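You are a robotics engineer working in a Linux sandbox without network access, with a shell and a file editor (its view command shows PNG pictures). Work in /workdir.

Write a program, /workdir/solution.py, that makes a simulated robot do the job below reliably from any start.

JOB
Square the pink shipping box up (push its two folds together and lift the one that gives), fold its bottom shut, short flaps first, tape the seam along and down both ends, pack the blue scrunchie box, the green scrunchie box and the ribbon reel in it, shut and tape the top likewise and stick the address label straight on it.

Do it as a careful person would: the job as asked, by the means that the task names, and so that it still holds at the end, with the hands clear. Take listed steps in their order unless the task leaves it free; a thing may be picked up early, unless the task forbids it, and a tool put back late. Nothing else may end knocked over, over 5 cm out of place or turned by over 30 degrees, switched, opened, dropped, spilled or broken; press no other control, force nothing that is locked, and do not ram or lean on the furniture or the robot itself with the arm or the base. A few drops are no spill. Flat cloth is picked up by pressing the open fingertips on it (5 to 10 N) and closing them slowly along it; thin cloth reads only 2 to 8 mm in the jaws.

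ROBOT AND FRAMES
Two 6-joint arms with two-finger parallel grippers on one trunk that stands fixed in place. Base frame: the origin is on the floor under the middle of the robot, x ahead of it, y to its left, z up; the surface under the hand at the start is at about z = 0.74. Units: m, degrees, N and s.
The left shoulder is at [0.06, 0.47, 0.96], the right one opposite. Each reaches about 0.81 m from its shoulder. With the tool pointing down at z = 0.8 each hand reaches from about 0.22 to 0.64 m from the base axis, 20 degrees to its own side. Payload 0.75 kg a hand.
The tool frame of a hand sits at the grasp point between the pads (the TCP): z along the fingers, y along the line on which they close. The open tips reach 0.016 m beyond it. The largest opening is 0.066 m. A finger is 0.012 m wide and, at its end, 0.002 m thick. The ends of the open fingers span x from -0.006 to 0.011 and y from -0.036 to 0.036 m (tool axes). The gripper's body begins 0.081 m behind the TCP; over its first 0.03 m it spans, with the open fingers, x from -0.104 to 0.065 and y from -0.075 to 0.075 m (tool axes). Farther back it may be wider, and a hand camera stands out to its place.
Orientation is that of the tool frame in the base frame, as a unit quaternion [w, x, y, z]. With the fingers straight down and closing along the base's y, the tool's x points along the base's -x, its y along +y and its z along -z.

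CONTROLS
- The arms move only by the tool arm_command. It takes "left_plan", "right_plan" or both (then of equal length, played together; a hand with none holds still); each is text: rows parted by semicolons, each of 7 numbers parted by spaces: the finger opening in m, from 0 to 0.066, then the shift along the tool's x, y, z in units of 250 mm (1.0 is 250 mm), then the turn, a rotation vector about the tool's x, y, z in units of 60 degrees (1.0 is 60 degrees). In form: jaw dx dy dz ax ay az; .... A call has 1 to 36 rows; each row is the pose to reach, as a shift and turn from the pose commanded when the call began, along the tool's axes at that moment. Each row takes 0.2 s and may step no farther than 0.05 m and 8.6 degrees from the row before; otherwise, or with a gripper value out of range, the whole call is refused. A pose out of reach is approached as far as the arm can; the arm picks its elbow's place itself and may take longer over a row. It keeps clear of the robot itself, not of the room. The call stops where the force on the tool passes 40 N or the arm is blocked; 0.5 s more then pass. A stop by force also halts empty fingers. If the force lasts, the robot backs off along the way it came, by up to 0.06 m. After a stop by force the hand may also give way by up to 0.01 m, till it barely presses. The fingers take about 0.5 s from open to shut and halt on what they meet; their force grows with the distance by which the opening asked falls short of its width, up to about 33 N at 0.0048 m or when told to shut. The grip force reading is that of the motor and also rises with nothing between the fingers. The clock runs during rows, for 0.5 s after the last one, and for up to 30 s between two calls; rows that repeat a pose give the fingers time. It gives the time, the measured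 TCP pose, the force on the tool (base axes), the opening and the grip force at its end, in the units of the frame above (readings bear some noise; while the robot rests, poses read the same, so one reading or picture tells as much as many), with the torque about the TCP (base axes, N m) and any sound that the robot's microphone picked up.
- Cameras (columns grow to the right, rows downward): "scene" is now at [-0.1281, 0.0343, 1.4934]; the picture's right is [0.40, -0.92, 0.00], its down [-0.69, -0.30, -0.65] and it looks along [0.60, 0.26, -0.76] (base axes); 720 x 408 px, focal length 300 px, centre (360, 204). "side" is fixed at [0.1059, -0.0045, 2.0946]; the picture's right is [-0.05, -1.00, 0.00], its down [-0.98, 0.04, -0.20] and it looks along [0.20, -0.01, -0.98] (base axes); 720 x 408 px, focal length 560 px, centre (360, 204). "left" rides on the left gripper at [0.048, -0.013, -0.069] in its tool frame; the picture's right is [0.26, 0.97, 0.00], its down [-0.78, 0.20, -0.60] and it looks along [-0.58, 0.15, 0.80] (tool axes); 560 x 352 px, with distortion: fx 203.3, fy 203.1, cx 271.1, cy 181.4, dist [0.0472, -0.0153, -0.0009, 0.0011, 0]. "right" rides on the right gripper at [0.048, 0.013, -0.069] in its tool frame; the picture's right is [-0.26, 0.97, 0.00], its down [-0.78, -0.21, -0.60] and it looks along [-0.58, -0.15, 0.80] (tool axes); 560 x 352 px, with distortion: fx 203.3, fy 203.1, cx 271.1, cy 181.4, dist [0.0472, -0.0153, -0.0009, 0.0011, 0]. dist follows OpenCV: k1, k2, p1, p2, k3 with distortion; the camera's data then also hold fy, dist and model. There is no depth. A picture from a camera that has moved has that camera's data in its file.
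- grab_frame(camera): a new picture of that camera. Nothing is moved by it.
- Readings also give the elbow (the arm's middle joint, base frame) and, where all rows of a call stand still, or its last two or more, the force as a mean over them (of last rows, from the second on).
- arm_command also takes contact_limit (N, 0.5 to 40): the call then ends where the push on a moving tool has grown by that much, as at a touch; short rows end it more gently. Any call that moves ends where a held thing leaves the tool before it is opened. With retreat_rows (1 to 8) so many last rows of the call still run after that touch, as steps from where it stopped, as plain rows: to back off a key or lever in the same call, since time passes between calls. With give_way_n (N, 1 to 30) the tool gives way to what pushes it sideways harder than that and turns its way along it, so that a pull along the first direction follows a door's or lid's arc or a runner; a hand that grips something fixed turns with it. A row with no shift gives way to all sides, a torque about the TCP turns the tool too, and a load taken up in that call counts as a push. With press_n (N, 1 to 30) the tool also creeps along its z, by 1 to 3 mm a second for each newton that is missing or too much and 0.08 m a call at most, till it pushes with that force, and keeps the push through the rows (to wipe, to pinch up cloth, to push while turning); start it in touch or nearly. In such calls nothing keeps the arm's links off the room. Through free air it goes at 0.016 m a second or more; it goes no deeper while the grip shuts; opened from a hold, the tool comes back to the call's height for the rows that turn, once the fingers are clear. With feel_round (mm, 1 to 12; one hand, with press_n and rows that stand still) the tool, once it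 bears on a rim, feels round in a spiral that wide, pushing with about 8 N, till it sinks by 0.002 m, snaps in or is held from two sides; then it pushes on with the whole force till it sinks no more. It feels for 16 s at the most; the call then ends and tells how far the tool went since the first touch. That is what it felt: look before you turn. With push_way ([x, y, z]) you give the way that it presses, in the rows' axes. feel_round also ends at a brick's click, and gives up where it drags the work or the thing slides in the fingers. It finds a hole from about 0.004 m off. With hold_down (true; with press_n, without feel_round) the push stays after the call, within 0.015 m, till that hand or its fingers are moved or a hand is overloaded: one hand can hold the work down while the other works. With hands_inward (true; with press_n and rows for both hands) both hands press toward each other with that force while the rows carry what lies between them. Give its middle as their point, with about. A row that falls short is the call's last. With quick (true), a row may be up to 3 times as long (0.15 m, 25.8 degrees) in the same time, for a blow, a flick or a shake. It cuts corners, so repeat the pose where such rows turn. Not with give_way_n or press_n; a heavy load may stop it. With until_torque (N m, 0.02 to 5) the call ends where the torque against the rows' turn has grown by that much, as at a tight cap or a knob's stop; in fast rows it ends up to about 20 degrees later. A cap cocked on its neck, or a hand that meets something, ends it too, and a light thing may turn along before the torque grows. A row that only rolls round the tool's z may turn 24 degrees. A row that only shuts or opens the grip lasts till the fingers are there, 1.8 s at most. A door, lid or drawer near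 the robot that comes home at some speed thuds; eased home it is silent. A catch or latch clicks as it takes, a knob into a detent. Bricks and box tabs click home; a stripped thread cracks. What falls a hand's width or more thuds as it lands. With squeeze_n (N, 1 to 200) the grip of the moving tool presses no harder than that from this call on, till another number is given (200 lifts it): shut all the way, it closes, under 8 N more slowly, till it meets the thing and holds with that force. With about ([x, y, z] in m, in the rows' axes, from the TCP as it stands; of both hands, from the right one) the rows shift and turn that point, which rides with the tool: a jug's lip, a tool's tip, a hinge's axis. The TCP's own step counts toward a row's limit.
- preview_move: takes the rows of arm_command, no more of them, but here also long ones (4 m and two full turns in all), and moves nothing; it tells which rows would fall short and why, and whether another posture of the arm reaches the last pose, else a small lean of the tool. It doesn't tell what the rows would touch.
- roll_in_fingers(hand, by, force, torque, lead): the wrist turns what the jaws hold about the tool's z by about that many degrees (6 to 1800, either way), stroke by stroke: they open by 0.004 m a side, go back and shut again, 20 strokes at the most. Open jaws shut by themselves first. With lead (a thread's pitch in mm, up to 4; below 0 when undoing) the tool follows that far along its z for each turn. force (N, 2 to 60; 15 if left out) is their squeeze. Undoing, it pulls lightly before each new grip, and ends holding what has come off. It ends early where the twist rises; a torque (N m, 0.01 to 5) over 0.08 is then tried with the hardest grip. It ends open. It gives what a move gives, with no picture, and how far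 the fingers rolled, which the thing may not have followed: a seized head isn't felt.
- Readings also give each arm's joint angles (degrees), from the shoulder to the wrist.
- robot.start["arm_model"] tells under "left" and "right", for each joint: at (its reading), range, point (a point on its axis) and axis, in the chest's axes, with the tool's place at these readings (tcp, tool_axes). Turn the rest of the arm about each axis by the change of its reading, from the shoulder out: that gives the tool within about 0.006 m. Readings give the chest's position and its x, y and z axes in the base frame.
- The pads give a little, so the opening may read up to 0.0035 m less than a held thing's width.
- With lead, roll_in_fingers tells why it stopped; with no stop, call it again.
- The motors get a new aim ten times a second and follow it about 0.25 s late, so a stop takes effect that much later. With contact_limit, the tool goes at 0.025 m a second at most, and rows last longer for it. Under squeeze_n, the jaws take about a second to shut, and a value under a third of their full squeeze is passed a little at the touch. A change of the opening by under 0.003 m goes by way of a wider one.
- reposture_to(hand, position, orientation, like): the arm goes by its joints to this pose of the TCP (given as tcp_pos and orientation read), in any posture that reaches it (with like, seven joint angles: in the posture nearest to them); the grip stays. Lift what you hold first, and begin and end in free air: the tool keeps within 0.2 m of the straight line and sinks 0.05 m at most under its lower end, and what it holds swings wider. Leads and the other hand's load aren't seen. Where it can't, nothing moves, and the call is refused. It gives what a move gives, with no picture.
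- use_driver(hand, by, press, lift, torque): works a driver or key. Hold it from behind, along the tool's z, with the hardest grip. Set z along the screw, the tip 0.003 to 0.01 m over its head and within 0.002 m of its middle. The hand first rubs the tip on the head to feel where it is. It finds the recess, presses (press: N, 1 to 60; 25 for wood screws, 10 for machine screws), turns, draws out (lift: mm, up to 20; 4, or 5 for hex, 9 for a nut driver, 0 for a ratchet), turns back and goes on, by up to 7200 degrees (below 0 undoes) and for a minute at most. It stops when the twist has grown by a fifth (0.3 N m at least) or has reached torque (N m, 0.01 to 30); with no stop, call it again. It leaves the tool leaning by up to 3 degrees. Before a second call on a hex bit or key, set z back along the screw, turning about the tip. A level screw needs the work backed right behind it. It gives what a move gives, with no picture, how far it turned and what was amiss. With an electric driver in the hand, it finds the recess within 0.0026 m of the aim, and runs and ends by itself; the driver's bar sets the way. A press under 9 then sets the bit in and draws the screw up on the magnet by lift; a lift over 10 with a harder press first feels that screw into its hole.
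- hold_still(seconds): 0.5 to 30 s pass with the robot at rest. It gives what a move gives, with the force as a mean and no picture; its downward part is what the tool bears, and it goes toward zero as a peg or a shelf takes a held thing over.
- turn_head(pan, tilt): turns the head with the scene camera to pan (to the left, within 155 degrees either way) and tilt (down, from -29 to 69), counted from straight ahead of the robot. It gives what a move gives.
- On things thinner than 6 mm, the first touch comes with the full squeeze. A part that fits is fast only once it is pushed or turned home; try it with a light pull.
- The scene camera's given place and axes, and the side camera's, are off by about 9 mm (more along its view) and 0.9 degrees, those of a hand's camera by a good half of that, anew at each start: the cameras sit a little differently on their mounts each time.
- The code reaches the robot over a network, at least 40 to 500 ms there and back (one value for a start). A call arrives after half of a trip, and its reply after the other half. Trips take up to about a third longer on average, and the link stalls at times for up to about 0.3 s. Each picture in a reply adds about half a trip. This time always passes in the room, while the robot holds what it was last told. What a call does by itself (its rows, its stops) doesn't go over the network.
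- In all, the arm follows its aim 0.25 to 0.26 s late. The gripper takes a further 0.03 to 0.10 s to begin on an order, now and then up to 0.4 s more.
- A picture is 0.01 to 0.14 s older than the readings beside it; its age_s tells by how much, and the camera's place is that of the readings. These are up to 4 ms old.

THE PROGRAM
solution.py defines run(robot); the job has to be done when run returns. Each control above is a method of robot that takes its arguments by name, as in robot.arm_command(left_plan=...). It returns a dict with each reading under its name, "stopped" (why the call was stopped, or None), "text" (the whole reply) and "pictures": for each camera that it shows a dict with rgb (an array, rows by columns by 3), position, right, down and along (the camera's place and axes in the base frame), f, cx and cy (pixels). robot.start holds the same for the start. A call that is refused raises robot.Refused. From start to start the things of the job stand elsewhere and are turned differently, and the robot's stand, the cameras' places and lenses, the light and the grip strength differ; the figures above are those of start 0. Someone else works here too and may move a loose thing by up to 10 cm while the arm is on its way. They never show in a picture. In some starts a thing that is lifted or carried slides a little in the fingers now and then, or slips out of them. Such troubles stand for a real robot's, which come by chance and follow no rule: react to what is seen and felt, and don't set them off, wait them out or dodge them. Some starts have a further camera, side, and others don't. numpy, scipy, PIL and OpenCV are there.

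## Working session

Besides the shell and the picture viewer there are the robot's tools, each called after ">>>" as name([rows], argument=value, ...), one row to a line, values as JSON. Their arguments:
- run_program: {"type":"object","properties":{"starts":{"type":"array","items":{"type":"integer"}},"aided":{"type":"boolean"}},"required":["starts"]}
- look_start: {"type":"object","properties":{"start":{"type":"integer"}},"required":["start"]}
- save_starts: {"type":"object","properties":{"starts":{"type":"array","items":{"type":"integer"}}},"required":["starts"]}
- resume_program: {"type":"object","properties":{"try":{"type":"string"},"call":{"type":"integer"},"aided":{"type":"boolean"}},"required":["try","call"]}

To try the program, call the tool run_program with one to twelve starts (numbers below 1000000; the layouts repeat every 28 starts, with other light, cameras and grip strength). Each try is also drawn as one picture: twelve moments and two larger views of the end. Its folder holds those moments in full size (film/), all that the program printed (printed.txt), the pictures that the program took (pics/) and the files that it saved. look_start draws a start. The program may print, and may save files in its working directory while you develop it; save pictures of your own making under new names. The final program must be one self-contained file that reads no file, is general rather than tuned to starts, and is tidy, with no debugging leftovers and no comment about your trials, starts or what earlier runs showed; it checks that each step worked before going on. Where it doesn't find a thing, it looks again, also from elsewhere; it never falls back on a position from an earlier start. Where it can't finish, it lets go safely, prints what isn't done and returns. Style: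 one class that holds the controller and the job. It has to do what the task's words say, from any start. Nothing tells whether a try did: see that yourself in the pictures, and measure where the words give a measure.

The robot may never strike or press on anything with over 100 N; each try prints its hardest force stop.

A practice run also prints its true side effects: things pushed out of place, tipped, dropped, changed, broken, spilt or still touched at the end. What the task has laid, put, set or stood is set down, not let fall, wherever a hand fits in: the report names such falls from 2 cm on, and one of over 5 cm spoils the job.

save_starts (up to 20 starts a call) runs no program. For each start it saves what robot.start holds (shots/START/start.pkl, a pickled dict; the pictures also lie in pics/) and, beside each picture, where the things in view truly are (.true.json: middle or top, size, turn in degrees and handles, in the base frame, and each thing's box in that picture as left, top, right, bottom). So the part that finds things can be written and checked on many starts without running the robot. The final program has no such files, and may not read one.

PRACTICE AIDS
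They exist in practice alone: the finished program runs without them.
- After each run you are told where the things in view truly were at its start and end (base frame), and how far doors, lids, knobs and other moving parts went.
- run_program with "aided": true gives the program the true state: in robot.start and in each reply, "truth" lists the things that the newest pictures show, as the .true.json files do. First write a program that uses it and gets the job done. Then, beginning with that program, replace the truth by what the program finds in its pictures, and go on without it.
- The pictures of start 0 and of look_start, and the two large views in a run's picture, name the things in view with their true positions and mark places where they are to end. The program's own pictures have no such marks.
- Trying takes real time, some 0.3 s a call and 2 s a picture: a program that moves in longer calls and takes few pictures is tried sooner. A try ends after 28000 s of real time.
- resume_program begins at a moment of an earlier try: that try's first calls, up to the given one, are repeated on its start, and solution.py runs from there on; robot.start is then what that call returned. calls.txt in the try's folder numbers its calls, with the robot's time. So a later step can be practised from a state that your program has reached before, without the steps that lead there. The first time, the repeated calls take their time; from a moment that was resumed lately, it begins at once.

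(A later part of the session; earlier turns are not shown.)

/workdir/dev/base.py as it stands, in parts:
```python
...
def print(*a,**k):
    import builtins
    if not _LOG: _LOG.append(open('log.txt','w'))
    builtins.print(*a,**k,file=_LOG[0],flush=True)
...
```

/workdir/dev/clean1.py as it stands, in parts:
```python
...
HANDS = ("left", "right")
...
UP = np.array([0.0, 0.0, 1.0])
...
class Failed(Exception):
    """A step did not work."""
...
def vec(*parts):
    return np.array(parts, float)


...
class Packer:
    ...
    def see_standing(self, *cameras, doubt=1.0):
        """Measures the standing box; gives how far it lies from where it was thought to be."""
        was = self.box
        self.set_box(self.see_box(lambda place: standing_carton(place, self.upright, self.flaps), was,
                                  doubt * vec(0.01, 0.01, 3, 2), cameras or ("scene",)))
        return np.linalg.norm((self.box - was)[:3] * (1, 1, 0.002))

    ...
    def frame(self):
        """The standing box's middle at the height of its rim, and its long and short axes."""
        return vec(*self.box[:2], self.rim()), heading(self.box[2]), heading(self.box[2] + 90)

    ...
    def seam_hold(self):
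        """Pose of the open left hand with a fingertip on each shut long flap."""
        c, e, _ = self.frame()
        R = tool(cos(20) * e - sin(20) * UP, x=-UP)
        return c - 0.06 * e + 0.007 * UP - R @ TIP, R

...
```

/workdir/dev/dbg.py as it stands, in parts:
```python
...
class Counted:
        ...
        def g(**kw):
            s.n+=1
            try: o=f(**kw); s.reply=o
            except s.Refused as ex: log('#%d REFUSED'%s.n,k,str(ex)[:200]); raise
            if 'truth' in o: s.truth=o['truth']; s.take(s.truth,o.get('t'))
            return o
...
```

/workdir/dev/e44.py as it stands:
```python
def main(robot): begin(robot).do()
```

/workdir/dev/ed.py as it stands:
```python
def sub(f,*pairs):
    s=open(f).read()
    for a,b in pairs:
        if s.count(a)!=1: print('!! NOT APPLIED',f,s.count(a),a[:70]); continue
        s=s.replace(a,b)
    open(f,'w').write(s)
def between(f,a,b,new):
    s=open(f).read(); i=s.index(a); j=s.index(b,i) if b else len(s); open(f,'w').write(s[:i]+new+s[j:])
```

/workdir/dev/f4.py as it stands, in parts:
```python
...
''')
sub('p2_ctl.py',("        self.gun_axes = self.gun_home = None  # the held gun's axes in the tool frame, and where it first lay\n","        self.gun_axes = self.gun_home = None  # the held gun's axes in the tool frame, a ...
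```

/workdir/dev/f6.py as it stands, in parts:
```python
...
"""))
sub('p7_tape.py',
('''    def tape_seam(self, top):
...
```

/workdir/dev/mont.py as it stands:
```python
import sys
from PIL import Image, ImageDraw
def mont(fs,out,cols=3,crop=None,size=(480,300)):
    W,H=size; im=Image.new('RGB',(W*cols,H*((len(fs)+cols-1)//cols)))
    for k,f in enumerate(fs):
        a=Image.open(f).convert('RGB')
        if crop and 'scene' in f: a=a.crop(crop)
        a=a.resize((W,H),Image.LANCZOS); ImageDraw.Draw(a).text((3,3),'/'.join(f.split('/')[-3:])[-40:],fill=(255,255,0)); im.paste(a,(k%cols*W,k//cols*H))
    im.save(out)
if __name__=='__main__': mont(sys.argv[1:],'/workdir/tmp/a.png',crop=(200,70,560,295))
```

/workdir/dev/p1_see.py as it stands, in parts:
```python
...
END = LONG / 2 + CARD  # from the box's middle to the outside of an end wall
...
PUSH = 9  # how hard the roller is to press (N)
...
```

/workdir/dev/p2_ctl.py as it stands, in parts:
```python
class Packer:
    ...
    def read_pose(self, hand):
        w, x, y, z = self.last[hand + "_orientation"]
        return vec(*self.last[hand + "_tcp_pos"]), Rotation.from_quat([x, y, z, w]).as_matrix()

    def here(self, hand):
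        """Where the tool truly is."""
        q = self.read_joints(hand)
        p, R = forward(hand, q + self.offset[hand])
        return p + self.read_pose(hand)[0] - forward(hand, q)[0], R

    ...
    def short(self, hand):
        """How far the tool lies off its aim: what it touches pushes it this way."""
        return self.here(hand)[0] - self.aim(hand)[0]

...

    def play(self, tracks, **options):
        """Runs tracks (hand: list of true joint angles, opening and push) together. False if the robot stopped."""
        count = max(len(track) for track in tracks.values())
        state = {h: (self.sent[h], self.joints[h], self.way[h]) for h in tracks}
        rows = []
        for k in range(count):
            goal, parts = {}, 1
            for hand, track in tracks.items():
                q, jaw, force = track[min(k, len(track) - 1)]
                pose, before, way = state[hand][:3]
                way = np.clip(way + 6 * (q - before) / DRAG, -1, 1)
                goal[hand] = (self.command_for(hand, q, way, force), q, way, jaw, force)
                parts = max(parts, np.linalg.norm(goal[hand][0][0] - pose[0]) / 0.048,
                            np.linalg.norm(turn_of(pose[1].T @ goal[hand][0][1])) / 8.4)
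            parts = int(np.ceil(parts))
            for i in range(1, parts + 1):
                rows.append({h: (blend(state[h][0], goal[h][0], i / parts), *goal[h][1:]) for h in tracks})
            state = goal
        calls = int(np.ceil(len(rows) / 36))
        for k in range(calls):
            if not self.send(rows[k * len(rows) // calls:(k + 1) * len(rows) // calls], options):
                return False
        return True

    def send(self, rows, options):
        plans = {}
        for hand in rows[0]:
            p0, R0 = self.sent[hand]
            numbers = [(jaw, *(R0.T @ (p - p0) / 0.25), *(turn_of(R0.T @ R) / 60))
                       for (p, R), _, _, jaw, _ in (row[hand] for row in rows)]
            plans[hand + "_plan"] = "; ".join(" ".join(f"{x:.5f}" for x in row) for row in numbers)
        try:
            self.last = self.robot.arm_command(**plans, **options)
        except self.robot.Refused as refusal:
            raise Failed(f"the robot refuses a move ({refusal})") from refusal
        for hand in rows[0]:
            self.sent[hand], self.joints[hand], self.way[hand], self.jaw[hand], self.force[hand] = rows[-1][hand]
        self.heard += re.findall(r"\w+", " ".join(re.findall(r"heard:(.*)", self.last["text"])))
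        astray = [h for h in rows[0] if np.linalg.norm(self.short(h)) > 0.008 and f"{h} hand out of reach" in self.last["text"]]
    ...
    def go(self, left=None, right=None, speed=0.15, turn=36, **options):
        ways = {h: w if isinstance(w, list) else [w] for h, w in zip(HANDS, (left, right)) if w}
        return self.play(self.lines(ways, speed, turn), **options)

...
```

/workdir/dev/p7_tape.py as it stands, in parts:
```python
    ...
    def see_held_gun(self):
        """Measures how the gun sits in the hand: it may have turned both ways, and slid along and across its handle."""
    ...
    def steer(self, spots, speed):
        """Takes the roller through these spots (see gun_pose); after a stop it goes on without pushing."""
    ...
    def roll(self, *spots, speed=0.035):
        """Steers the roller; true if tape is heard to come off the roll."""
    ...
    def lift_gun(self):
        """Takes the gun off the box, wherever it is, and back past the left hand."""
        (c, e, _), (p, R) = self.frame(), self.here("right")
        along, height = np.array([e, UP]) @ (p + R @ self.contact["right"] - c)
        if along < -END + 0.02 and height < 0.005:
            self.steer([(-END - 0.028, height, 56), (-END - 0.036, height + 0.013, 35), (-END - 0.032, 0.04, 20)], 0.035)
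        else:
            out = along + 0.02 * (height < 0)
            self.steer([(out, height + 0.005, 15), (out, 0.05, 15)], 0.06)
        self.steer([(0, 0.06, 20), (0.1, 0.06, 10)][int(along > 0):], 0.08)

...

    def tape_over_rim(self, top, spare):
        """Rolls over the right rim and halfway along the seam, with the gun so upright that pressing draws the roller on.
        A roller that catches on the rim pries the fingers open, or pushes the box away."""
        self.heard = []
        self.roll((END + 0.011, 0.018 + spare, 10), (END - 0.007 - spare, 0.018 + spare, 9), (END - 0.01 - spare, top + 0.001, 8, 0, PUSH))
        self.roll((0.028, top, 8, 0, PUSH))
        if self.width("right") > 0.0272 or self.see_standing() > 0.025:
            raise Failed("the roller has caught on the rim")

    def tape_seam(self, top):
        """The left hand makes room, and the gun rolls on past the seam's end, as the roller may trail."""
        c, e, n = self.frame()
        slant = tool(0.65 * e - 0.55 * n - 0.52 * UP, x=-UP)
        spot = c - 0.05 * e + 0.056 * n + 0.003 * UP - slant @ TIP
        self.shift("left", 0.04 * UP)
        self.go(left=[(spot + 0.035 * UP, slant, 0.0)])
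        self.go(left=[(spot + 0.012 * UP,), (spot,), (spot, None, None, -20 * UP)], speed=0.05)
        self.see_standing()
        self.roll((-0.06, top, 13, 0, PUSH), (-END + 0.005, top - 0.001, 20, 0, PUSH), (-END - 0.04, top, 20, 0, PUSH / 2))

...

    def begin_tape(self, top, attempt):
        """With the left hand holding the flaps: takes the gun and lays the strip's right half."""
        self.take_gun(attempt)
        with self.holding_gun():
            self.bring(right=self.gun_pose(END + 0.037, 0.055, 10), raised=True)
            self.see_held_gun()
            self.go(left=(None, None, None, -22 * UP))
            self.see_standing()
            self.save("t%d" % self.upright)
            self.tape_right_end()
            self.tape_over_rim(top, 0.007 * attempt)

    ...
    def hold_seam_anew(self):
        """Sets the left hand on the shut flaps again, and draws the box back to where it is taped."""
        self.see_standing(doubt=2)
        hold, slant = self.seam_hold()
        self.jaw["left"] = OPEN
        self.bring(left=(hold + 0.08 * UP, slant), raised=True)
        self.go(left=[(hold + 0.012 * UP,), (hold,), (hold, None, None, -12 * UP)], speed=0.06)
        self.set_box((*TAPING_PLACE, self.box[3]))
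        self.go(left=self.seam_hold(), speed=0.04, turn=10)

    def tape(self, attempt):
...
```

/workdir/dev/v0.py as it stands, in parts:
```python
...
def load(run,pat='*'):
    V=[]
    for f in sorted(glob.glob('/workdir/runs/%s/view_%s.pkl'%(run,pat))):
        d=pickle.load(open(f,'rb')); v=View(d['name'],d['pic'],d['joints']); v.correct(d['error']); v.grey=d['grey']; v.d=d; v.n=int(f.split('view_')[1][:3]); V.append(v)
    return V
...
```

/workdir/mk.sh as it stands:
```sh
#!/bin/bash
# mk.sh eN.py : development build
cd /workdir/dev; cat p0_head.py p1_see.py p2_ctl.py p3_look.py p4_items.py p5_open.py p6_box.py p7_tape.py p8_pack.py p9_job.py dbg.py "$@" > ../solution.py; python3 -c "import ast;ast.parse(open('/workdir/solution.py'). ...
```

```bash
cd /workdir; ls runs/096_start280 | tr '\n' ' ' | cut -c1-1800; echo; sed -n '243,266p' runs/096_start280/calls.txt | cut -c1-160; cat > tmp/q.py <<'E'
import pickle,glob,numpy as np
np.set_printoptions(precision=1,suppress=True,linewidth=200)
d='/workdir/runs/096_start280/'
for f in sorted(glob.glob(d+'view_2[2-7]*.pkl')):
    v=pickle.load(open(f,'rb')); K=v['known']
    print(f[-18:],round(v['t']),v['tools']['left'][0]*1e3,[ (k.split()[3][0]+k.split()[4][0],t['now']) for k,t in K.items() if 'top' in k and 'now' in t])
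F=open(d+'forces.pkl','rb')
while 1:
    try: r=pickle.load(F)
    except EOFError: break
    if r['h']=='left' and 240<r['n']<320: print(r['n'],r['sent'][0]*1e3,'way',r['way'],'F',r['F'],'q-aim',r['q']+r['off']-r['aim'])
E
python3 tmp/q.py; grep -n "PUSH =\|END =\|^SHORT\|^LONG\|ROLLER =\|GUN_GRIP =\|TAPING_PLACE =" dev/p1_see.py
```

```text
calls.txt ck_c.pkl ck_g0.pkl ck_g1.pkl ck_s1.pkl ck_s10.pkl ck_s11.pkl ck_s2.pkl ck_s3.pkl ck_s4.pkl ck_s5.pkl ck_s6.pkl ck_s7.pkl ck_s8.pkl ck_s9.pkl ck_t0.pkl ck_t1.pkl ck_t1x.pkl ck_t1xx.pkl film film.png forces.pkl log.txt pics printed.txt solution.py view_005_scene.pkl view_006_scene.pkl view_009_left.pkl view_011_left.pkl view_013_left.pkl view_015_left.pkl view_017_left.pkl view_019_left.pkl view_021_left.pkl view_025_right.pkl view_027_right.pkl view_029_right.pkl view_031_right.pkl view_033_right.pkl view_035_right.pkl view_037_right.pkl view_039_scene.pkl view_040_scene.pkl view_041_scene.pkl view_043_left.pkl view_044_right.pkl view_046_left.pkl view_047_right.pkl view_049_left.pkl view_050_right.pkl view_060_scene.pkl view_062_scene.pkl view_063_right.pkl view_070_scene.pkl view_072_scene.pkl view_073_left.pkl view_074_right.pkl view_081_scene.pkl view_082_left.pkl view_083_right.pkl view_092_scene.pkl view_098_scene.pkl view_099_right.pkl view_117_right.pkl view_123_scene.pkl view_125_scene.pkl view_131_scene.pkl view_135_scene.pkl view_148_left.pkl view_149_right.pkl view_151_scene.pkl view_152_scene.pkl view_153_scene.pkl view_155_scene.pkl view_164_scene.pkl view_166_scene.pkl view_168_left.pkl view_174_scene.pkl view_180_left.pkl view_182_scene.pkl view_184_left.pkl view_190_scene.pkl view_196_left.pkl view_198_scene.pkl view_200_left.pkl view_206_scene.pkl view_212_left.pkl view_221_scene.pkl view_227_scene.pkl view_228_right.pkl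 view_246_right.pkl view_254_scene.pkl view_256_right.pkl view_262_scene.pkl view_264_scene.pkl view_270_scene.pkl view_274_scene.pkl view_292_left.pkl view_293_right.pkl view_295_scene.pkl view_296_scene.pkl view_299_scene.pkl view_304_right.pkl view_310_scene.pkl view_312_scene.pkl view_318_scene.pkl view_326_scene.pkl view_3

243 619.1 s arm_command
244 621.1 s arm_command
245 627.2 s arm_command
246 627.3 s grab_frame
247 628.8 s arm_command
248 630.3 s arm_command
249 631.6 s arm_command
250 633.9 s arm_command
251 634.1 s grab_frame
252 635.0 s reposture_to
253 639.3 s arm_command
254 639.4 s grab_frame
255 644.2 s arm_command
256 644.3 s grab_frame
257 645.9 s arm_command
258 647.3 s arm_command
259 648.5 s arm_command
260 651.0 s arm_command
261 657.2 s arm_command
262 657.3 s grab_frame
263 658.7 s arm_command
264 658.8 s grab_frame
265 661.0 s arm_command
266 664.0 s arm_command
view_221_scene.pkl 566 [407.5  81.  934.1] [('lt', 76.0), ('ft', 1.0), ('bt', -1.5), ('rt', 76.3)]
view_227_scene.pkl 582 [386.3 -90.1 886.7] [('lt', 75.9), ('ft', 0.2), ('bt', -1.4), ('rt', 76.3)]
view_228_right.pkl 582 [386.3 -90.1 886.7] [('lt', 75.9), ('ft', 0.2), ('bt', -1.4), ('rt', 76.3)]
view_246_right.pkl 627 [ 312.7 -138.8  861.6] [('lt', 89.4), ('ft', 82.7), ('bt', 76.7), ('rt', 89.1)]
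view_254_scene.pkl 639 [ 312.5 -140.4  865.2] [('lt', 89.2), ('ft', 79.2), ('bt', 70.4), ('rt', 88.8)]
view_256_right.pkl 644 [ 312.  -141.   866.4] [('lt', 89.2), ('ft', 78.1), ('bt', 68.3), ('rt', 88.7)]
view_262_scene.pkl 657 [ 311.5 -141.4  868.1] [('lt', 89.1), ('ft', 76.7), ('bt', 65.4), ('rt', 88.6)]
view_264_scene.pkl 659 [ 311.7 -141.1  866.3] [('lt', 89.2), ('ft', 78.9), ('bt', 68.6), ('rt', 88.8)]
view_270_scene.pkl 671 [ 311.9 -140.5  863.2] [('lt', 90.0), ('ft', 90.3), ('bt', 73.3), ('rt', 90.0)]
view_274_scene.pkl 677 [ 378.6 -120.6  856. ] [('lt', 90.0), ('ft', 90.3), ('bt', 44.6), ('rt', 90.0)]
241 [268.5 -79.8 918.4] way [-1.  -1.   1.  -0.5 -1.  -1. ] F [3.1, -8.8, -5.9] q-aim [ 0.5  0.8 -0.3  0.9 -1.9 -0.6]
242 [ 299.3 -142.9  940.2] way [-1.  1. -1.  1.  1. -1.] F [-4.6, 10.8, 1.8] q-aim [ 0.6  0.1  0.  -0.1 -1.8  0.8]
243 [ 322.7 -130.3  854.3] way [-1.  1. -1. -1. -1.  1.] F [-3.3, 3.9, 9.5] q-aim [ 0.6  0.6 -1.4  0.2 -1.7  1.6]
263 [ 320.  -124.7  833. ] way [-1.  1. -1. -1. -1.  1.] F [-1.7, 3.1, 9.6] q-aim [ 0.7  0.4 -1.9 -0.3 -0.9  1.9]
271 [ 321.5 -127.8  926.4] way [-1. -1.  1.  1.  1. -1.] F [4.1, -7.9, -6.1] q-aim [ 0.6 -1.6  0.1 -0.3 -2.1  1.3]
272 [ 387.3 -122.7  913.4] way [-1.  1. -1. -1. -1.  1.] F [-10.6, 11.8, 0.4] q-aim [ 0.4 -2.3  0.8  4.6  1.  -3.5]
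273 [ 383.4 -113.1  835.6] way [-1.  1.  1.  1.  1. -1.] F [-4.7, 6.6, 8.4] q-aim [ 0.4 -0.2  0.9  2.9  0.9 -2.7]
285 [ 386.5 -122.3  970.3] way [-1. -1. -1. -1. -1.  1.] F [-0.7, 0.5, -5.6] q-aim [ 0.2 -3.2  1.9  4.4  1.  -3.7]
291 [267.1 -31.1 949.7] way [ 1. -1.  1.  1.  1. -1.] F [5.7, -12.5, -3.0] q-aim [ 0.2  0.2 -0.4  0.1  0.3  0.2]
294 [ 260.3  365.2 1084.8] way [-1. -1.  1. -1.  1.  1.] F [6.5, -4.3, 3.8] q-aim [ 0.5 -0.1  0.4  0.  -0.1  0.8]
298 [ 261.4  365.9 1085.8] way [-1. -1.  1. -1.  1.  1.] F [5.3, -4.0, 3.8] q-aim [-0.  -0.2  0.4  0.   0.   0.4]
300 [ 333.  -162.2  954.1] way [ 1.  1. -1.  1. -1. -1.] F [-5.7, 10.9, 2.2] q-aim [-0.2 -0.3 -0.1 -0.5  0.1  0.5]
301 [ 330.6 -158.8  848.1] way [ 1.  1. -1. -1. -1.  1.] F [-2.6, 6.7, 9.4] q-aim [ 0.1  0.4 -1.3  0.3 -0.2 -0.5]
302 [ 328.5 -124.   869.6] way [-1. -1.  1. -1. -1.  1.] F [3.9, -11.2, 2.4] q-aim [-0.3 -0.6 -0.3  0.1  0.9 -0.4]
311 [ 326.3 -119.8  851.8] way [-1. -1.  1. -1. -1.  1.] F [2.6, -6.9, 9.5] q-aim [-0.4 -0.9  0.2  0.1  0.8 -0.5]
3:LONG, SHORT, CARD, FLAP = 0.21, 0.15, 0.0035, 0.075
360:TAPING_PLACE = np.array([0.35, -0.195, -66.0])
362:END = LONG / 2 + CARD  # from the box's middle to the outside of an end wall
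363:GUN_GRIP = np.array([-0.045, -0.017, 0.766])  # the TCP's place on a gun that lies at the origin
366:ROLLER = np.array([0.141, -0.051, 0.769])  # the middle of its roller
367:PUSH = 9  # how hard the roller is to press (N)
```

```bash
cd /workdir; cat > tmp/q.py <<'E'
import pickle,glob,numpy as np,re
np.set_printoptions(precision=1,suppress=True,linewidth=200)
for d in ['096_start280','096_start287','096_start293']:
    d='/workdir/runs/'+d+'/'
    L=open(d+'log.txt').read()
    ns=[int(x) for x in re.findall(r'#(\d+) held',L)]; ts=[int(x) for x in re.findall(r'== t\dx* call (\d+)',L)]
    print(d,ns,ts)
    F=open(d+'forces.pkl','rb')
    while 1:
        try: r=pickle.load(F)
        except EOFError: break
        if r['h']=='left' and (r['n']+1 in ns or r['n']+1 in ts): print(r['n'],r['sent'][0]*1e3,'way',r['way'],'F',r['F'],'T',r['T'],'q',r['q'],'q-aim',r['q']+r['off']-r['aim'])
E
python3 tmp/q.py; grep -h "held\|L\[" runs/096_start287/log.txt runs/096_start293/log.txt | cut -c1-170 | grep -A5 "held.*0.790"
```

```text
/workdir/runs/096_start280/ [115, 244] [125, 264, 312, 345]
114 [ 317.8 -123.1  916.3] way [-1.  1.  1. -1. -1.  1.] F [-2.3, 0.6, 9.3] T [-0.44, -0.03, 0.08] q [ 67.4  34.9  91.3   6.3 -18.2  -2.5] q-aim [ 0.2  0.8 -0.2 -1.1 -2.3  1.6]
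124 [ 315.4 -118.8  894.8] way [-1.  1.  1. -1. -1.  1.] F [0.5, -1.1, 19.0] T [-0.39, -0.13, -0.03] q [ 67.4  35.   91.2   6.9 -18.   -3.4] q-aim [ 0.2  0.8 -0.3 -0.5 -2.1  0.7]
243 [ 322.7 -130.3  854.3] way [-1.  1. -1. -1. -1.  1.] F [-3.3, 3.9, 9.5] T [-0.51, 0.02, 0.1] q [ 67.7  44.1  89.7   5.1 -26.5  -0.2] q-aim [ 0.6  0.6 -1.4  0.2 -1.7  1.6]
263 [ 320.  -124.7  833. ] way [-1.  1. -1. -1. -1.  1.] F [-1.7, 3.1, 9.6] T [-0.44, -0.15, 0.11] q [ 67.8  43.9  89.2   4.7 -25.7   0.1] q-aim [ 0.7  0.4 -1.9 -0.3 -0.9  1.9]
311 [ 326.3 -119.8  851.8] way [-1. -1.  1. -1. -1.  1.] F [2.6, -6.9, 9.5] T [-0.11, -0.04, 0.02] q [ 66.2  42.7  91.2   4.3 -24.   -1.8] q-aim [-0.4 -0.9  0.2  0.1  0.8 -0.5]
344 [ 326.3 -119.8  851.8] way [-1. -1.  1. -1. -1.  1.] F [0.7, -0.4, 1.1] T [-0.01, 0.05, 0.02] q [ 66.1  42.7  91.5   3.9 -23.9  -1.4] q-aim [-0.5 -0.8  0.5 -0.3  0.8 -0.2]
/workdir/runs/096_start287/ [151, 280] [161, 290]
150 [ 329.2 -122.7  912.5] way [-1.  1.  1.  1. -1. -1.] F [-0.1, -1.7, 10.9] T [-0.2, 0.0, -0.04] q [ 65.7  35.8  90.4  -3.  -17.8   4.4] q-aim [ 0.4  0.5 -0.1  1.7 -2.1 -0.7]
160 [ 327.4 -118.   890.9] way [-1.  1.  1.  1. -1. -1.] F [-0.9, 1.2, 18.3] T [-0.53, -0.21, 0.04] q [ 65.6  36.   90.2  -4.1 -17.5   4.5] q-aim [ 0.3  0.7 -0.3  0.6 -1.9 -0.6]
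279 [ 330.6 -125.7  847.1] way [-1.   1.  -1.   0.3 -1.  -0.5] F [-3.4, 3.7, 9.5] T [-0.54, 0.0, 0.07] q [ 66.3  44.6  89.7  -0.6 -26.6   2.8] q-aim [ 0.5  0.3 -1.   0.1 -1.8  1.3]
289 [ 328.  -119.9  825.8] way [-1.   1.  -1.   0.3 -1.  -0.5] F [2.2, -5.5, 13.9] T [-0.21, -0.07, -0.01] q [ 66.1  45.3  89.5   0.3 -26.1   1.1] q-aim [ 0.3  1.  -1.2  1.  -1.3 -0.5]
/workdir/runs/096_start293/ [131, 260] [141, 270]
130 [ 331.9 -115.3  911.8] way [-1.  1.  1.  1. -1. -1.] F [-1.1, 1.9, 11.0] T [-0.46, -0.05, 0.03] q [ 65.2  34.9  91.8   0.  -17.8   4.2] q-aim [ 0.   0.4  0.3 -0.3 -2.4  0.8]
140 [ 329.7 -110.7  890.4] way [-1.  1.  1.  1. -1. -1.] F [-1.9, 1.9, 18.4] T [-0.52, -0.3, 0.03] q [ 65.2  35.   91.7  -0.5 -17.7   4. ] q-aim [ 0.   0.5  0.2 -0.9 -2.4  0.7]
259 [ 337.2 -121.3  847.9] way [-1.  1. -1.  1. -1. -1.] F [-3.0, 3.7, 10.0] T [-0.44, 0.15, 0.15] q [ 65.4  44.5  89.7  -0.8 -26.2   5. ] q-aim [ 0.5  0.6 -1.2  0.6 -2.   0.5]
269 [ 334.4 -115.5  826.6] way [-1.  1. -1.  1. -1. -1.] F [-1.3, 4.3, 16.0] T [-0.53, -0.21, -0.04] q [ 65.2  45.   89.5  -0.2 -25.5   3.6] q-aim [ 0.3  1.1 -1.4  1.2 -1.3 -0.9]
   #280 held t708 short [-2 -8 9] [-1 -2 1] BOX [0.425 -0.159 0.790] yaw -69.0 tilt 90 Bb=90 Fb=90 Lb=89.7 Bt=76.4 Ft=82.6 Lt=89.2 Rt=89.3 Lw=90.4
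   #291 L[-0 -6 1] at [140 -51] true [134 -2 -49] lean 9/9 tilt 89 box 3,0,1 sk -0.9 w21.8 
   #292 L[-0 -5 1] at [111 -19] true [120 0 -19] lean 13/9 tilt 91 box 3,0,1 sk 0.7 w22.4  r r
   #293 L[0 -5 1] at [108 1] true [115 2 1] lean 12/9 tilt 91 box 3,0,1 sk 1.6 w22.4  r
   #294 L[0 -5 1] at [101 10] true [98 3 11] lean 8/8 tilt 90 box 3,0,1 sk -0.1 w21.8 
   #295 L[0 -5 1] at [32 10] true [28 4 11] lean 8/8 tilt 90 box 3,0,1 sk -0.1 w21.8  r r
--
   #260 held t692 short [-2 -8 6] [-0 0 -0] BOX [0.422 -0.162 0.790] yaw -68.0 tilt 90 Bb=90 Fb=89.9 Lb=89.7 Bt=81.8 Ft=84.9 Lt=89.6 Rt=89.5 Lw=87.5
   #271 L[1 -6 1] at [138 -48] true [134 -1 -43] lean 8/9 tilt 90 box -1,2,0 sk -0.1 w21.8 
   #272 L[1 -7 1] at [117 -20] true [122 -2 -16] lean 13/10 tilt 92 box -1,2,0 sk 1.7 w22.2  r r
   #273 L[1 -7 1] at [112 -1] true [118 -0 3] lean 12/10 tilt 92 box -1,2,0 sk 2.4 w22.2  r
   #274 L[1 -7 1] at [102 7] true [101 0 11] lean 8/8 tilt 92 box -1,2,0 sk 1.8 w21.9 
   #275 L[1 -7 1] at [34 7] true [33 -2 11] lean 9/9 tilt 91 box -1,2,0 sk 1.0 w21.9  r r
```

```bash
cd /workdir; grep -h "at \[" runs/09[0-6]_start*/log.txt | grep -E "at \[[2-6][0-9] " | sed -E 's/.*(L\[[^]]*\]) at (\[[^]]*\]) true (\[[^]]*\]) lean ([0-9/]*).*(w[0-9.]*).*/\1 \2 \3 \4 \5/' | awk '{printf "%s | ", $0; if (NR%3==0) print ""}' | head -40; echo; grep -n "contact_limit\|until_torque" dev/p*.py; sed -n 1,177p dev/p8_pack.py
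```

```text
L[1 3 -1] [62 2] [113 4 7] 29/14 w27.2 | L[0 1 -1] [58 4] [110 8 7] 28/13 w27.0 | L[3 1 -1] [60 -0] [111 6 4] 29/14 w28.5 | 
L[2 1 -1] [59 2] [108 10 7] 28/14 w26.7 | L[-1 -4 0] [31 10] [27 3 11] 7/8 w21.8 | L[-4 -11 9] [29 9] [30 7 11] 8/8 w21.8 | 
L[4 4 3] [49 1] [111 8 5] 19/12 w23.8 | L[4 4 4] [50 -0] [114 2 4] 19/12 w23.8 | L[-1 -3 1] [32 9] [30 4 11] 9/9 w21.8 | 
L[0 -5 1] [32 10] [28 4 11] 8/8 w21.8 | L[-0 -2 1] [31 9] [32 -0 11] 8/8 w21.8 | L[1 -7 1] [34 7] [33 -2 11] 9/9 w21.9 | 


    # ------------------------------------------------------------------ packing and labelling

    def in_box(self, name):
        """Looks into the box; true if the item is there."""
        c, e, n = self.frame()
        self.bring(left=(c - 0.02 * e - 0.02 * n + 0.13 * UP, tool(0.3 * e - UP, x=-n)))
        spots = [c + along * e + across * n - 0.05 * UP for along, across in product(np.arange(-0.1, 0.1, 0.004), np.arange(-0.07, 0.07, 0.004))]
        area = self.look("left").share(THINGS[name][4][0][0], np.array(spots)).sum() * 0.004**2
        self.note("area %.1f" % (1e4 * area))
        return area > 0.0005

    def lower_into_box(self, name):
        """Sets the held item in its place: the scrunchie boxes side by side, the reel on them between the short flaps."""
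        along, across, floor, tilt = {"blue box": (0.04, 0.011, 0.748, 15), "green box": (-0.028, 0.011, 0.748, -7), "reel": (0, 0.025, 0.782, 4)}[name]

        def poses():
            c, e, n = self.frame()
            (p, R), (_, steep) = (self.item_grip(name, c + along * e + across * n, self.box[2] - 90, PACKING, angle) for angle in (tilt, tilt + 15))
            p = p + (floor - TABLE + 0.0007 * abs(tilt)) * UP
            return (vec(*p[:2], 0.97), steep), (vec(*p[:2], 0.9), R), (p + 0.02 * UP, R), (p, R)

        self.bring(left=poses()[0])
        self.see_standing()
        high, inside, low, down = poses()
        self.carry("left", name, 0.02, [high, inside], speed=0.06)
        self.learn("left")
        self.carry("left", name, 0.02, [low, down], speed=0.04)
        self.note("down")
        self.grip("left", 0.061)
        self.carried["left"] = None
        self.go(left=[inside, high], speed=0.08)

    def pack(self, name, attempt):
        if attempt:
            self.see_standing()
            if self.in_box(name):
                return
        self.park("left")
        self.survey(name)
        if not self.packing_grips(name, self.things[name], 0.0):
            plan = self.plan_removal(name, 0)
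            if plan:
                self.remove(name, *plan)
        grips = self.packing_grips(name, self.things[name], -0.005)
        if not grips:
            raise Failed(f"the {name} lies where it cannot be taken for packing")
        with self.holding("left", name, grips[0][1]):
            self.lower_into_box(name)
        if not self.in_box(name):
            raise Failed(f"the {name} is not in the box")
        self.items_note()

    def label_grip(self, middle, yaw, hold, back=0.0, roll=0.0):
        """Pose of the left hand on the near edge of a label that lies there. hold gives the side on which
        it is pinched, how steeply the fingers point down, and how far they are swung round."""
        side, pitch, swing = hold
        ahead, aside = heading(yaw), side * heading(yaw + 90)
        R = tool(cos(pitch) * ahead - sin(pitch) * UP, x=aside) @ rz(roll) @ ry(swing)
        return middle - (PINCH[0] + back) * ahead + PINCH[1] * aside - R @ TIP, R

    def take_label(self, attempt):
        """Pinches the label's free edge and rocks it loose from its feeder; gives the hold (see label_grip)."""
        self.survey("label")
        seen = self.things["label"]
        self.jaw["left"] = 0.02
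        ways = heading(seen[2]), heading(bearing(seen[:2] - SHOULDER["left"][:2]))
        self.inspect("left", "label", [(vec(*seen[:2], 0.9) - back * way, tool(0.2 * way - UP, x=-way)) for back in (0.085, 0.12) for way in ways])
        self.err("label")
        middle, yaw = vec(*self.things["label"][:2], 0.8155), self.things["label"][2]

        def room(hold):
            way = [self.label_grip(middle, yaw, hold, back, roll) for back, roll in ((0.035, 0), (0, 0), (0, 20), (0, -20))]
            return min(self.fits("left", way, ignore=["label"], stretch=0.59), 0.01)

        hold = max(((side, pitch, swing) for swing in (0, 15, -15, 30, -30) for pitch in (15, 25) for side in (1, -1)), key=room)
        log('hold',hold,room(hold))
        self.bring(left=self.label_grip(middle + 0.03 * UP, yaw, hold, 0.05))
        self.go(left=[self.label_grip(middle, yaw, hold, 0.035)], speed=0.08)
        self.learn("left")
        middle = middle + (0, 0.003, -0.002, 0.005)[attempt % 4] * hold[0] * heading(yaw + 90)
        self.go(left=[self.label_grip(middle, yaw, hold)], speed=0.05)
        self.grip("left", 0)
        self.label_note("shut")
        middle = middle + self.short("left")[2] * UP

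        def pinch(up, roll=0.0, back=0.0):
            return self.label_grip(middle + up * UP, yaw, hold, back, roll)

        for up, roll in ((0, 12), (0.001, -12), (-0.0015, 12), (0.002, 16), (0, -18), (-0.001, 20)):
            self.go(left=[pinch(up), pinch(up, roll), pinch(up), pinch(0)], speed=0.04, turn=15)
            self.label_note("rolled %d" % roll)
            level = self.tip("left")[2]
            self.go(left=[pinch(0.006)], speed=0.04)
            self.label_note("lifted %.1f" % (1e3 * (self.tip("left")[2] - level)))
            if self.tip("left")[2] > level + 0.002 and self.go(left=[pinch(0.012)], speed=0.04) and self.tip("left")[2] > level + 0.006:
                p, R = self.aim("left")
                self.carried["left"] = 0.0, TIP, (brick(*middle[:2], yaw, 0.06, 0.076, 0, p[2]) - p) @ R
                self.go(left=[pinch(0.03), pinch(0.07, back=0.05)], speed=0.06)
                return hold
        self.go(left=[pinch(0), *[(None, None, 0.02)] * 3, pinch(0, back=0.04)], speed=0.05)
        raise Failed("the label does not come off its feeder")

    def see_label(self, middle, near, far):
        """Measures with the right hand's camera a label that is about here and along the box (see bent_label).
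        Gives its middle, its yaw and the rise of its far part, or None."""
        view = self.look("right")
        fits = [fit([(view, white, lambda x: bent_label(x[:3], x[3], near, x[4]))], (*middle, self.box[2] + turn, rise),
                    (0.006, 0.006, 0.002, 8, 1 + np.ptp(far) / 3), (20, 12, 6, 3, 2)) for turn, rise in product((0, -15, 15), far)]
        x, _, agree = max(fits, key=lambda result: result[2][0])
        self.label_note("seen %s %s %.2f" % (f3(x[:3]), f1(x[3:]), agree[0]))
        return (x[:3], *x[3:]) if agree[0] > 0.3 else None

    def label_spot(self, hold):
        """The middle of the near flap, or the place nearest to it along the flap that the left hand reaches with ease."""
        c, e, n = self.frame()
        spots = [c - back * e - 0.033 * n + CARD * UP for back in np.arange(0, 0.041, 0.01)]
        return next((spot for spot in spots if self.fits(
            "left", [self.label_grip(spot + 0.07 * UP, self.box[2] + turn, hold) for turn in (-8, 0, 8)], stretch=0.6) > -1), spots[-1])

    def stick_label(self, attempt):
        """Lays the label square on the near flap and presses it down."""
        self.pinch = self.pinch or self.take_label(attempt)
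        side, _, swing = self.pinch
        hold = side, 45, swing
        self.save("l")
        self.see_standing()
        middle, yaw, e = self.label_spot(hold), self.box[2], self.frame()[1]
        log('spot',f3(middle-self.frame()[0]))
        lookout = middle + 0.085 * e + 0.1 * UP, tool(-0.15 * e - UP, x=e), OPEN
        slant = tool(-0.7 * e - UP, x=e)

        def tip(along, over, jaw=None, push=0):
            return middle + along * e + (0.002 + over) * UP - slant @ TIP, slant, jaw, -push * UP

        def press(along, jaw):
            return [tip(along, 0.008, jaw), tip(along, 0), tip(along, 0, push=10), tip(along, 0, push=10), tip(along, 0), tip(along, 0.008)]

        self.jaw["right"] = OPEN
        self.bring(left=self.label_grip(middle + 0.07 * UP, yaw, hold))
        self.go(left=[self.label_grip(middle + 0.03 * UP, yaw, hold)], speed=0.08)
        self.learn("left")
        self.bring(right=lookout)
        held = middle + 0.027 * UP + self.short("left")
        seen = self.see_label(held, 45, (-25, 0, 25))
        if not seen or seen[2] > 25:
            self.go(right=[tip(0.006, 0.075, 0.04), tip(0.006, 0.024), tip(0.006, 0.024), tip(0.012, 0.06), lookout], speed=0.06)
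            seen = self.see_label(held, 45, (-25, 0, 25))
        if not seen and self.width("left") < 0.00015:
            self.pinch = None
            raise Failed("the label is not in the fingers")
        seen = seen or (held, yaw, 0)
        turn = yaw - seen[1]
        aim = middle - rz(turn) @ (seen[0] - held) * (1, 1, 0)
        drawn = 0.04 * (1 - cos(min(seen[2], 0))) * e
        self.go(left=[self.label_grip(aim + over * UP + part * drawn, yaw + turn, hold) for over, part in ((0.022, 1), (0.012, 0.4), (0.003, 0))], speed=0.03)
        self.label_note("laid")
        self.go(right=[tip(0.01, 0.05, 0.048), tip(0.01, 0.01), *press(0.02, 0.048), *press(0.004, 0.048)[:4]], speed=0.06)
        self.label_note("pressed")
        self.grip("left", 0.008)
        p = self.aim("left")[0]
        back = self.label_grip(aim, yaw + turn, (side, 45, 0))[1][:, 2]
        self.go(left=[(p + 0.002 * UP - 0.03 * back,), (p + 0.02 * UP - 0.1 * back,)], speed=0.03)
        self.carried["left"] = None
        self.label_note("let go")
        self.park("left")
        self.go(right=[tip(0.004, 0), tip(0.004, 0.005), tip(-0.02, 0.005), *press(-0.02, 0.048)[1:]], speed=0.06)
        self.label_note("smoothed")
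        self.go(right=[tip(-0.02, 0.012, 0.0)] + [(None,)] * 3 + [row for along in (-0.02, 0, 0.02) for row in press(along, 0.0)], speed=0.06)
        self.go(right=[lookout])
        seen = self.see_label(middle, 0, (0,))
        self.park("right")
        if not seen:
            self.grip("left", 0)
            raise Failed("the label is not seen on the box")
        if abs(seen[1] - self.box[2]) > 8:
            raise Spoilt("the label does not sit straight on the box")
```

```bash
cd /workdir/dev; cat > f7.py <<'E'
from ed import *
sub('p2_ctl.py',
('''    def play(self, tracks, **options):
        """Runs tracks (hand: list of true joint angles, opening and push) together. False if the robot stopped."""
        count = max(len(track) for track in tracks.values())
''','''    def rows(self, tracks):
        """The poses to ask for along these tracks, in steps as short as the robot wants them."""
        count = max(len(track) for track in tracks.values())
'''),
('''            state = goal
        calls = int(np.ceil(len(rows) / 36))
        for k in range(calls):
            if not self.send(rows[k * len(rows) // calls:(k + 1) * len(rows) // calls], options):
                return False
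        return True
''','''            state = goal
        return rows

    def play(self, tracks, **options):
        """Runs tracks (hand: list of true joint angles, opening and push) together. False if the robot stopped."""
        rows = self.rows(tracks)
        calls = int(np.ceil(len(rows) / 36))
        for k in range(calls):
            resting = {hand: self.read_pose(hand) for hand in HANDS if hand not in tracks}
            if not self.send(rows[k * len(rows) // calls:(k + 1) * len(rows) // calls], options):
                for hand, pose in resting.items() if self.last["stopped"] else ():
                    self.resume(hand, pose)
                return False
        return True

    def resume(self, hand, pose):
        """A stop tells the resting hand, too, to stay in the pose that it has; this gives it back its aim and push."""
        self.sent[hand] = pose
        self.unsure.add(hand)
        self.send(self.rows({hand: [(self.joints[hand], self.jaw[hand], self.force[hand])] * 2}), {})
'''))
s=open('p7_tape.py').read()
a=s.index('    def tape_over_rim'); b=s.index('    def tape_seam')
s=s[:a]+'''    def roller(self):
        """How far the roller's middle is along the seam and over the flaps."""
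        (c, e, _), (p, R) = self.frame(), self.here("right")
        return np.array([e, UP]) @ (p + R @ self.contact["right"] - c - 0.003 * UP)

    def lags(self, along, height):
        """How far the roller has stayed behind and sunk below this spot."""
        return (self.roller() - (along, height)) @ (1, -1)

    def tape_over_rim(self, top):
        """Lifts the roller over the right rim, measures the gun and the box anew, as the push may have moved them,
        and rolls halfway along the seam with the gun so upright that pressing draws the roller on."""
        self.heard = []
        self.roll((END + 0.011, 0.018, 10), (END + 0.011, 0.03, 9))
        self.see_held_gun()
        self.see_standing()
        for spot in END - vec(0.012, 0.022, 0.032):
            self.roll((spot + 0.003, 0.03, 8), (spot, 0.018, 8), (spot, top, 8), (spot, top, 8, 0, PUSH))
            if self.lags(spot, top) < 0.008:
                break
            self.roll((END + 0.014, top, 8), (END + 0.014, 0.03, 8))
        else:
            raise Failed("the roller drops off the rim")
        if not self.roll((0.028, top, 8, 0, PUSH)) or self.lags(0.028, top) > 0.016 or self.see_standing() > 0.025:
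            raise Failed("the roller does not lay the tape along the seam")

'''+s[b:]
open('p7_tape.py','w').write(s)
sub('p7_tape.py',
('''        (c, e, _), (p, R) = self.frame(), self.here("right")
        along, height = np.array([e, UP]) @ (p + R @ self.contact["right"] - c)
        if along < -END + 0.02 and height < 0.005:
            self.steer([(-END - 0.028, height, 56), (-END - 0.036, height + 0.013, 35), (-END - 0.032, 0.04, 20)], 0.035)
        else:
            out = along + 0.02 * (height < 0)
            self.steer([(out, height + 0.005, 15), (out, 0.05, 15)], 0.06)
''','''        along, height = self.roller()
        if along < -END + 0.02 and height < 0.002:
            self.steer([(-END - 0.028, height + 0.003, 56), (-END - 0.036, height + 0.016, 35), (-END - 0.032, 0.04, 20)], 0.035)
        else:
            out = along + 0.02 * (height < 0.004)
            self.steer([(out, height + 0.008, 15), (out, 0.05, 15)], 0.06)
'''),
('''    def begin_tape(self, top, attempt):''','''    def press_flaps(self):
        """Has the left hand press so hard that the long flaps lie flat."""
        for push, allowed in ((22, 0.004), (30, 0.008)):
            if self.go(left=(None, None, None, -push * UP)) and self.short("left")[2] < allowed:
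                return
        raise Failed("the long flaps do not lie flat")

    def begin_tape(self, top, attempt):'''),
('''            self.go(left=(None, None, None, -22 * UP))
''','''            self.press_flaps()
'''),
('self.tape_over_rim(top, 0.007 * attempt)','self.tape_over_rim(top)'),
('''        self.go(left=self.seam_hold(), speed=0.04, turn=10)
''','''        hold, slant = self.seam_hold()
        self.go(left=[(hold, slant), (hold + 0.004 * UP,), (hold,)], speed=0.04, turn=10)
'''))
E
python3 f7.py; cat all.sh; cat ../final.py; grep -n "SHOULDER\|^DRY" dry.py | head; cd ..; ls runs/096_start280/pics | tail -12
```

```text
#!/bin/bash
# all.sh N...: dry runs
for i in "$@"; do echo "-- $i: $(W=0.002 python3 dry.py $i 2>&1 | grep -a 'Unreach\|Error\|Failed\|dry ok\|CANNOT' | grep -av raise | cut -c1-110| tr '\n' '|')"; grep -a "TIGHT\|FAILED" ../tmp/dry/log.txt | grep -av "grip'\|_gun\|label" | awk '$4<-4 || $1=="FAILED"' | cut -c1-150 ; done
"""Builds the clean solution.py from the parts in dev/."""
import re,ast,builtins
parts=['p0_head','p1_see','p2_ctl','p3_look','p4_items','p5_open','p6_box','p7_tape','p8_pack','p9_job']
out=''
for k,p in enumerate(parts):
    s=open('/workdir/dev/%s.py'%p).read().strip('\n')
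    out+=('' if k==0 else '\n\n\n' if k<3 else '\n\n')+s
out+='\n\n\ndef run(robot):\n    Packer(robot).work()\n'
out=re.sub(r'(?m)^ +(self\.(note|save|err|gun_note|roll_note|items_note|label_note)|log)\(.*\n','',out)
open('/workdir/solution.py','w').write(out)
t=ast.parse(out)
loads={n.id for n in ast.walk(t) if isinstance(n,ast.Name) and isinstance(n.ctx,ast.Load)}
attrs={n.attr for n in ast.walk(t) if isinstance(n,ast.Attribute) and isinstance(n.ctx,ast.Load)}
stored={n.attr for n in ast.walk(t) if isinstance(n,ast.Attribute) and isinstance(n.ctx,ast.Store)}
defs={n.name for n in ast.walk(t) if isinstance(n,(ast.FunctionDef,ast.ClassDef))}
stores={n.id for n in ast.walk(t) if isinstance(n,ast.Name) and isinstance(n.ctx,ast.Store)}
args={a.arg for n in ast.walk(t) if isinstance(n,ast.arguments) for a in n.args+n.kwonlyargs+[x for x in(n.vararg,n.kwarg) if x]}
imps={(a.asname or a.name) for n in ast.walk(t) if isinstance(n,(ast.Import,ast.ImportFrom)) for a in n.names}
exc={n.name for n in ast.walk(t) if isinstance(n,ast.ExceptHandler)}
print('unused',(defs|imps|stores|stored)-loads-attrs)
print('undefined',loads-defs-stores-args-imps-exc-set(dir(builtins)))
print('self.?',{n.attr for n in ast.walk(t) if isinstance(n,ast.Attribute) and isinstance(n.value,ast.Name) and n.value.id=='self'}-defs-stored)
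for f in ast.walk(t):
    if isinstance(f,ast.FunctionDef):
        l={n.id for n in ast.walk(f) if isinstance(n,ast.Name) and isinstance(n.ctx,ast.Load)}
        s={n.id for n in ast.walk(f) if isinstance(n,ast.Name) and isinstance(n.ctx,ast.Store)}|{a.arg for a in f.args.args}
        if s-l-{'_','self'}: print(' unused in',f.name,s-l-{'_','self'})
print(len(out.split('\n')),'lines, longest',max(map(len,out.split('\n'))))
431_scene.json
431_scene.png
433_scene.json
433_scene.png
435_right.json
435_right.png
438_right.json
438_right.png
444_scene.json
444_scene.png
447_scene.json
447_scene.png
```

```bash
cd /workdir/dev; ../mk.sh e44.py; (./all.sh 0 7 > ../tmp/dry.txt 2>&1 &) ; cd ..; ls runs/096_start280/pics | grep png | tail -22 | tr '\n' ' '; python3 - <<'E'
import pickle,glob
for f in sorted(glob.glob('/workdir/runs/096_start280/view_3[5-9]*.pkl'))[:8]:
    v=pickle.load(open(f,'rb')); g=v['known'].get('red tape gun'); print(f[-18:],g and {k:g[k] for k in('centre','yaw','tilt','t')},v['things']['gun'])
E
cd dev; python3 mont.py ../runs/096_start280/pics/447_scene.png ../runs/096_start280/pics/438_right.png
```

```text
367_scene.png 369_right.png 375_scene.png 377_scene.png 383_scene.png 387_scene.png 390_scene.png 396_scene.png 399_scene.png 402_scene.png 412_scene.png 415_scene.png 417_scene.png 419_right.png 422_right.png 428_scene.png 431_scene.png 433_scene.png 435_right.png 438_right.png 444_scene.png 447_scene.png view_351_scene.pkl {'centre': [0.362, -0.261, 0.995], 'yaw': -67.0, 'tilt': 89, 't': None} [ 0.43191403 -0.49886415 10.1534447 ]
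view_358_scene.pkl {'centre': [0.365, -0.268, 1.05], 'yaw': -55.0, 'tilt': 93, 't': 856.0} [ 0.43191403 -0.49886415 10.1534447 ]
view_370_scene.pkl {'centre': [0.662, -0.237, 0.769], 'yaw': -91.0, 'tilt': 172, 't': 880.5} [   0.65545434   -0.23391926 -101.27632813]
view_383_scene.pkl {'centre': [0.652, -0.248, 0.767], 'yaw': -87.0, 'tilt': 176, 't': 926.5} [   0.65545434   -0.23391926 -101.27632813]
view_385_scene.pkl {'centre': [0.652, -0.248, 0.767], 'yaw': -87.0, 'tilt': 176, 't': 926.5} [   0.65545434   -0.23391926 -101.27632813]
view_387_right.pkl {'centre': [0.652, -0.248, 0.767], 'yaw': -87.0, 'tilt': 176, 't': 926.5} [   0.65545434   -0.23391926 -101.27632813]
view_390_right.pkl {'centre': [0.652, -0.248, 0.767], 'yaw': -87.0, 'tilt': 176, 't': 926.5} [   0.65545434   -0.23391926 -101.27632813]
view_399_scene.pkl {'centre': [0.636, -0.247, 0.767], 'yaw': -76.0, 'tilt': 176, 't': 956.0} [   0.65230788   -0.24064094 -103.23043687]
```

View /workdir/tmp/a.png

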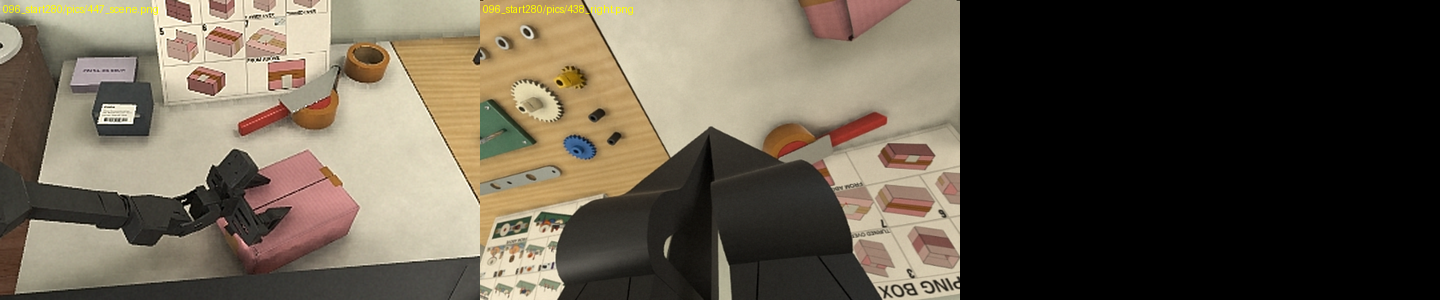

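```bash
cd /workdir; sleep 45; cat tmp/dry.txt; cat dev/e44.py; pgrep -af dry.py
```

```text
-- 0: dry ok, t 554|
-- 7: dry ok, t 601|
def main(robot): begin(robot).do()
```

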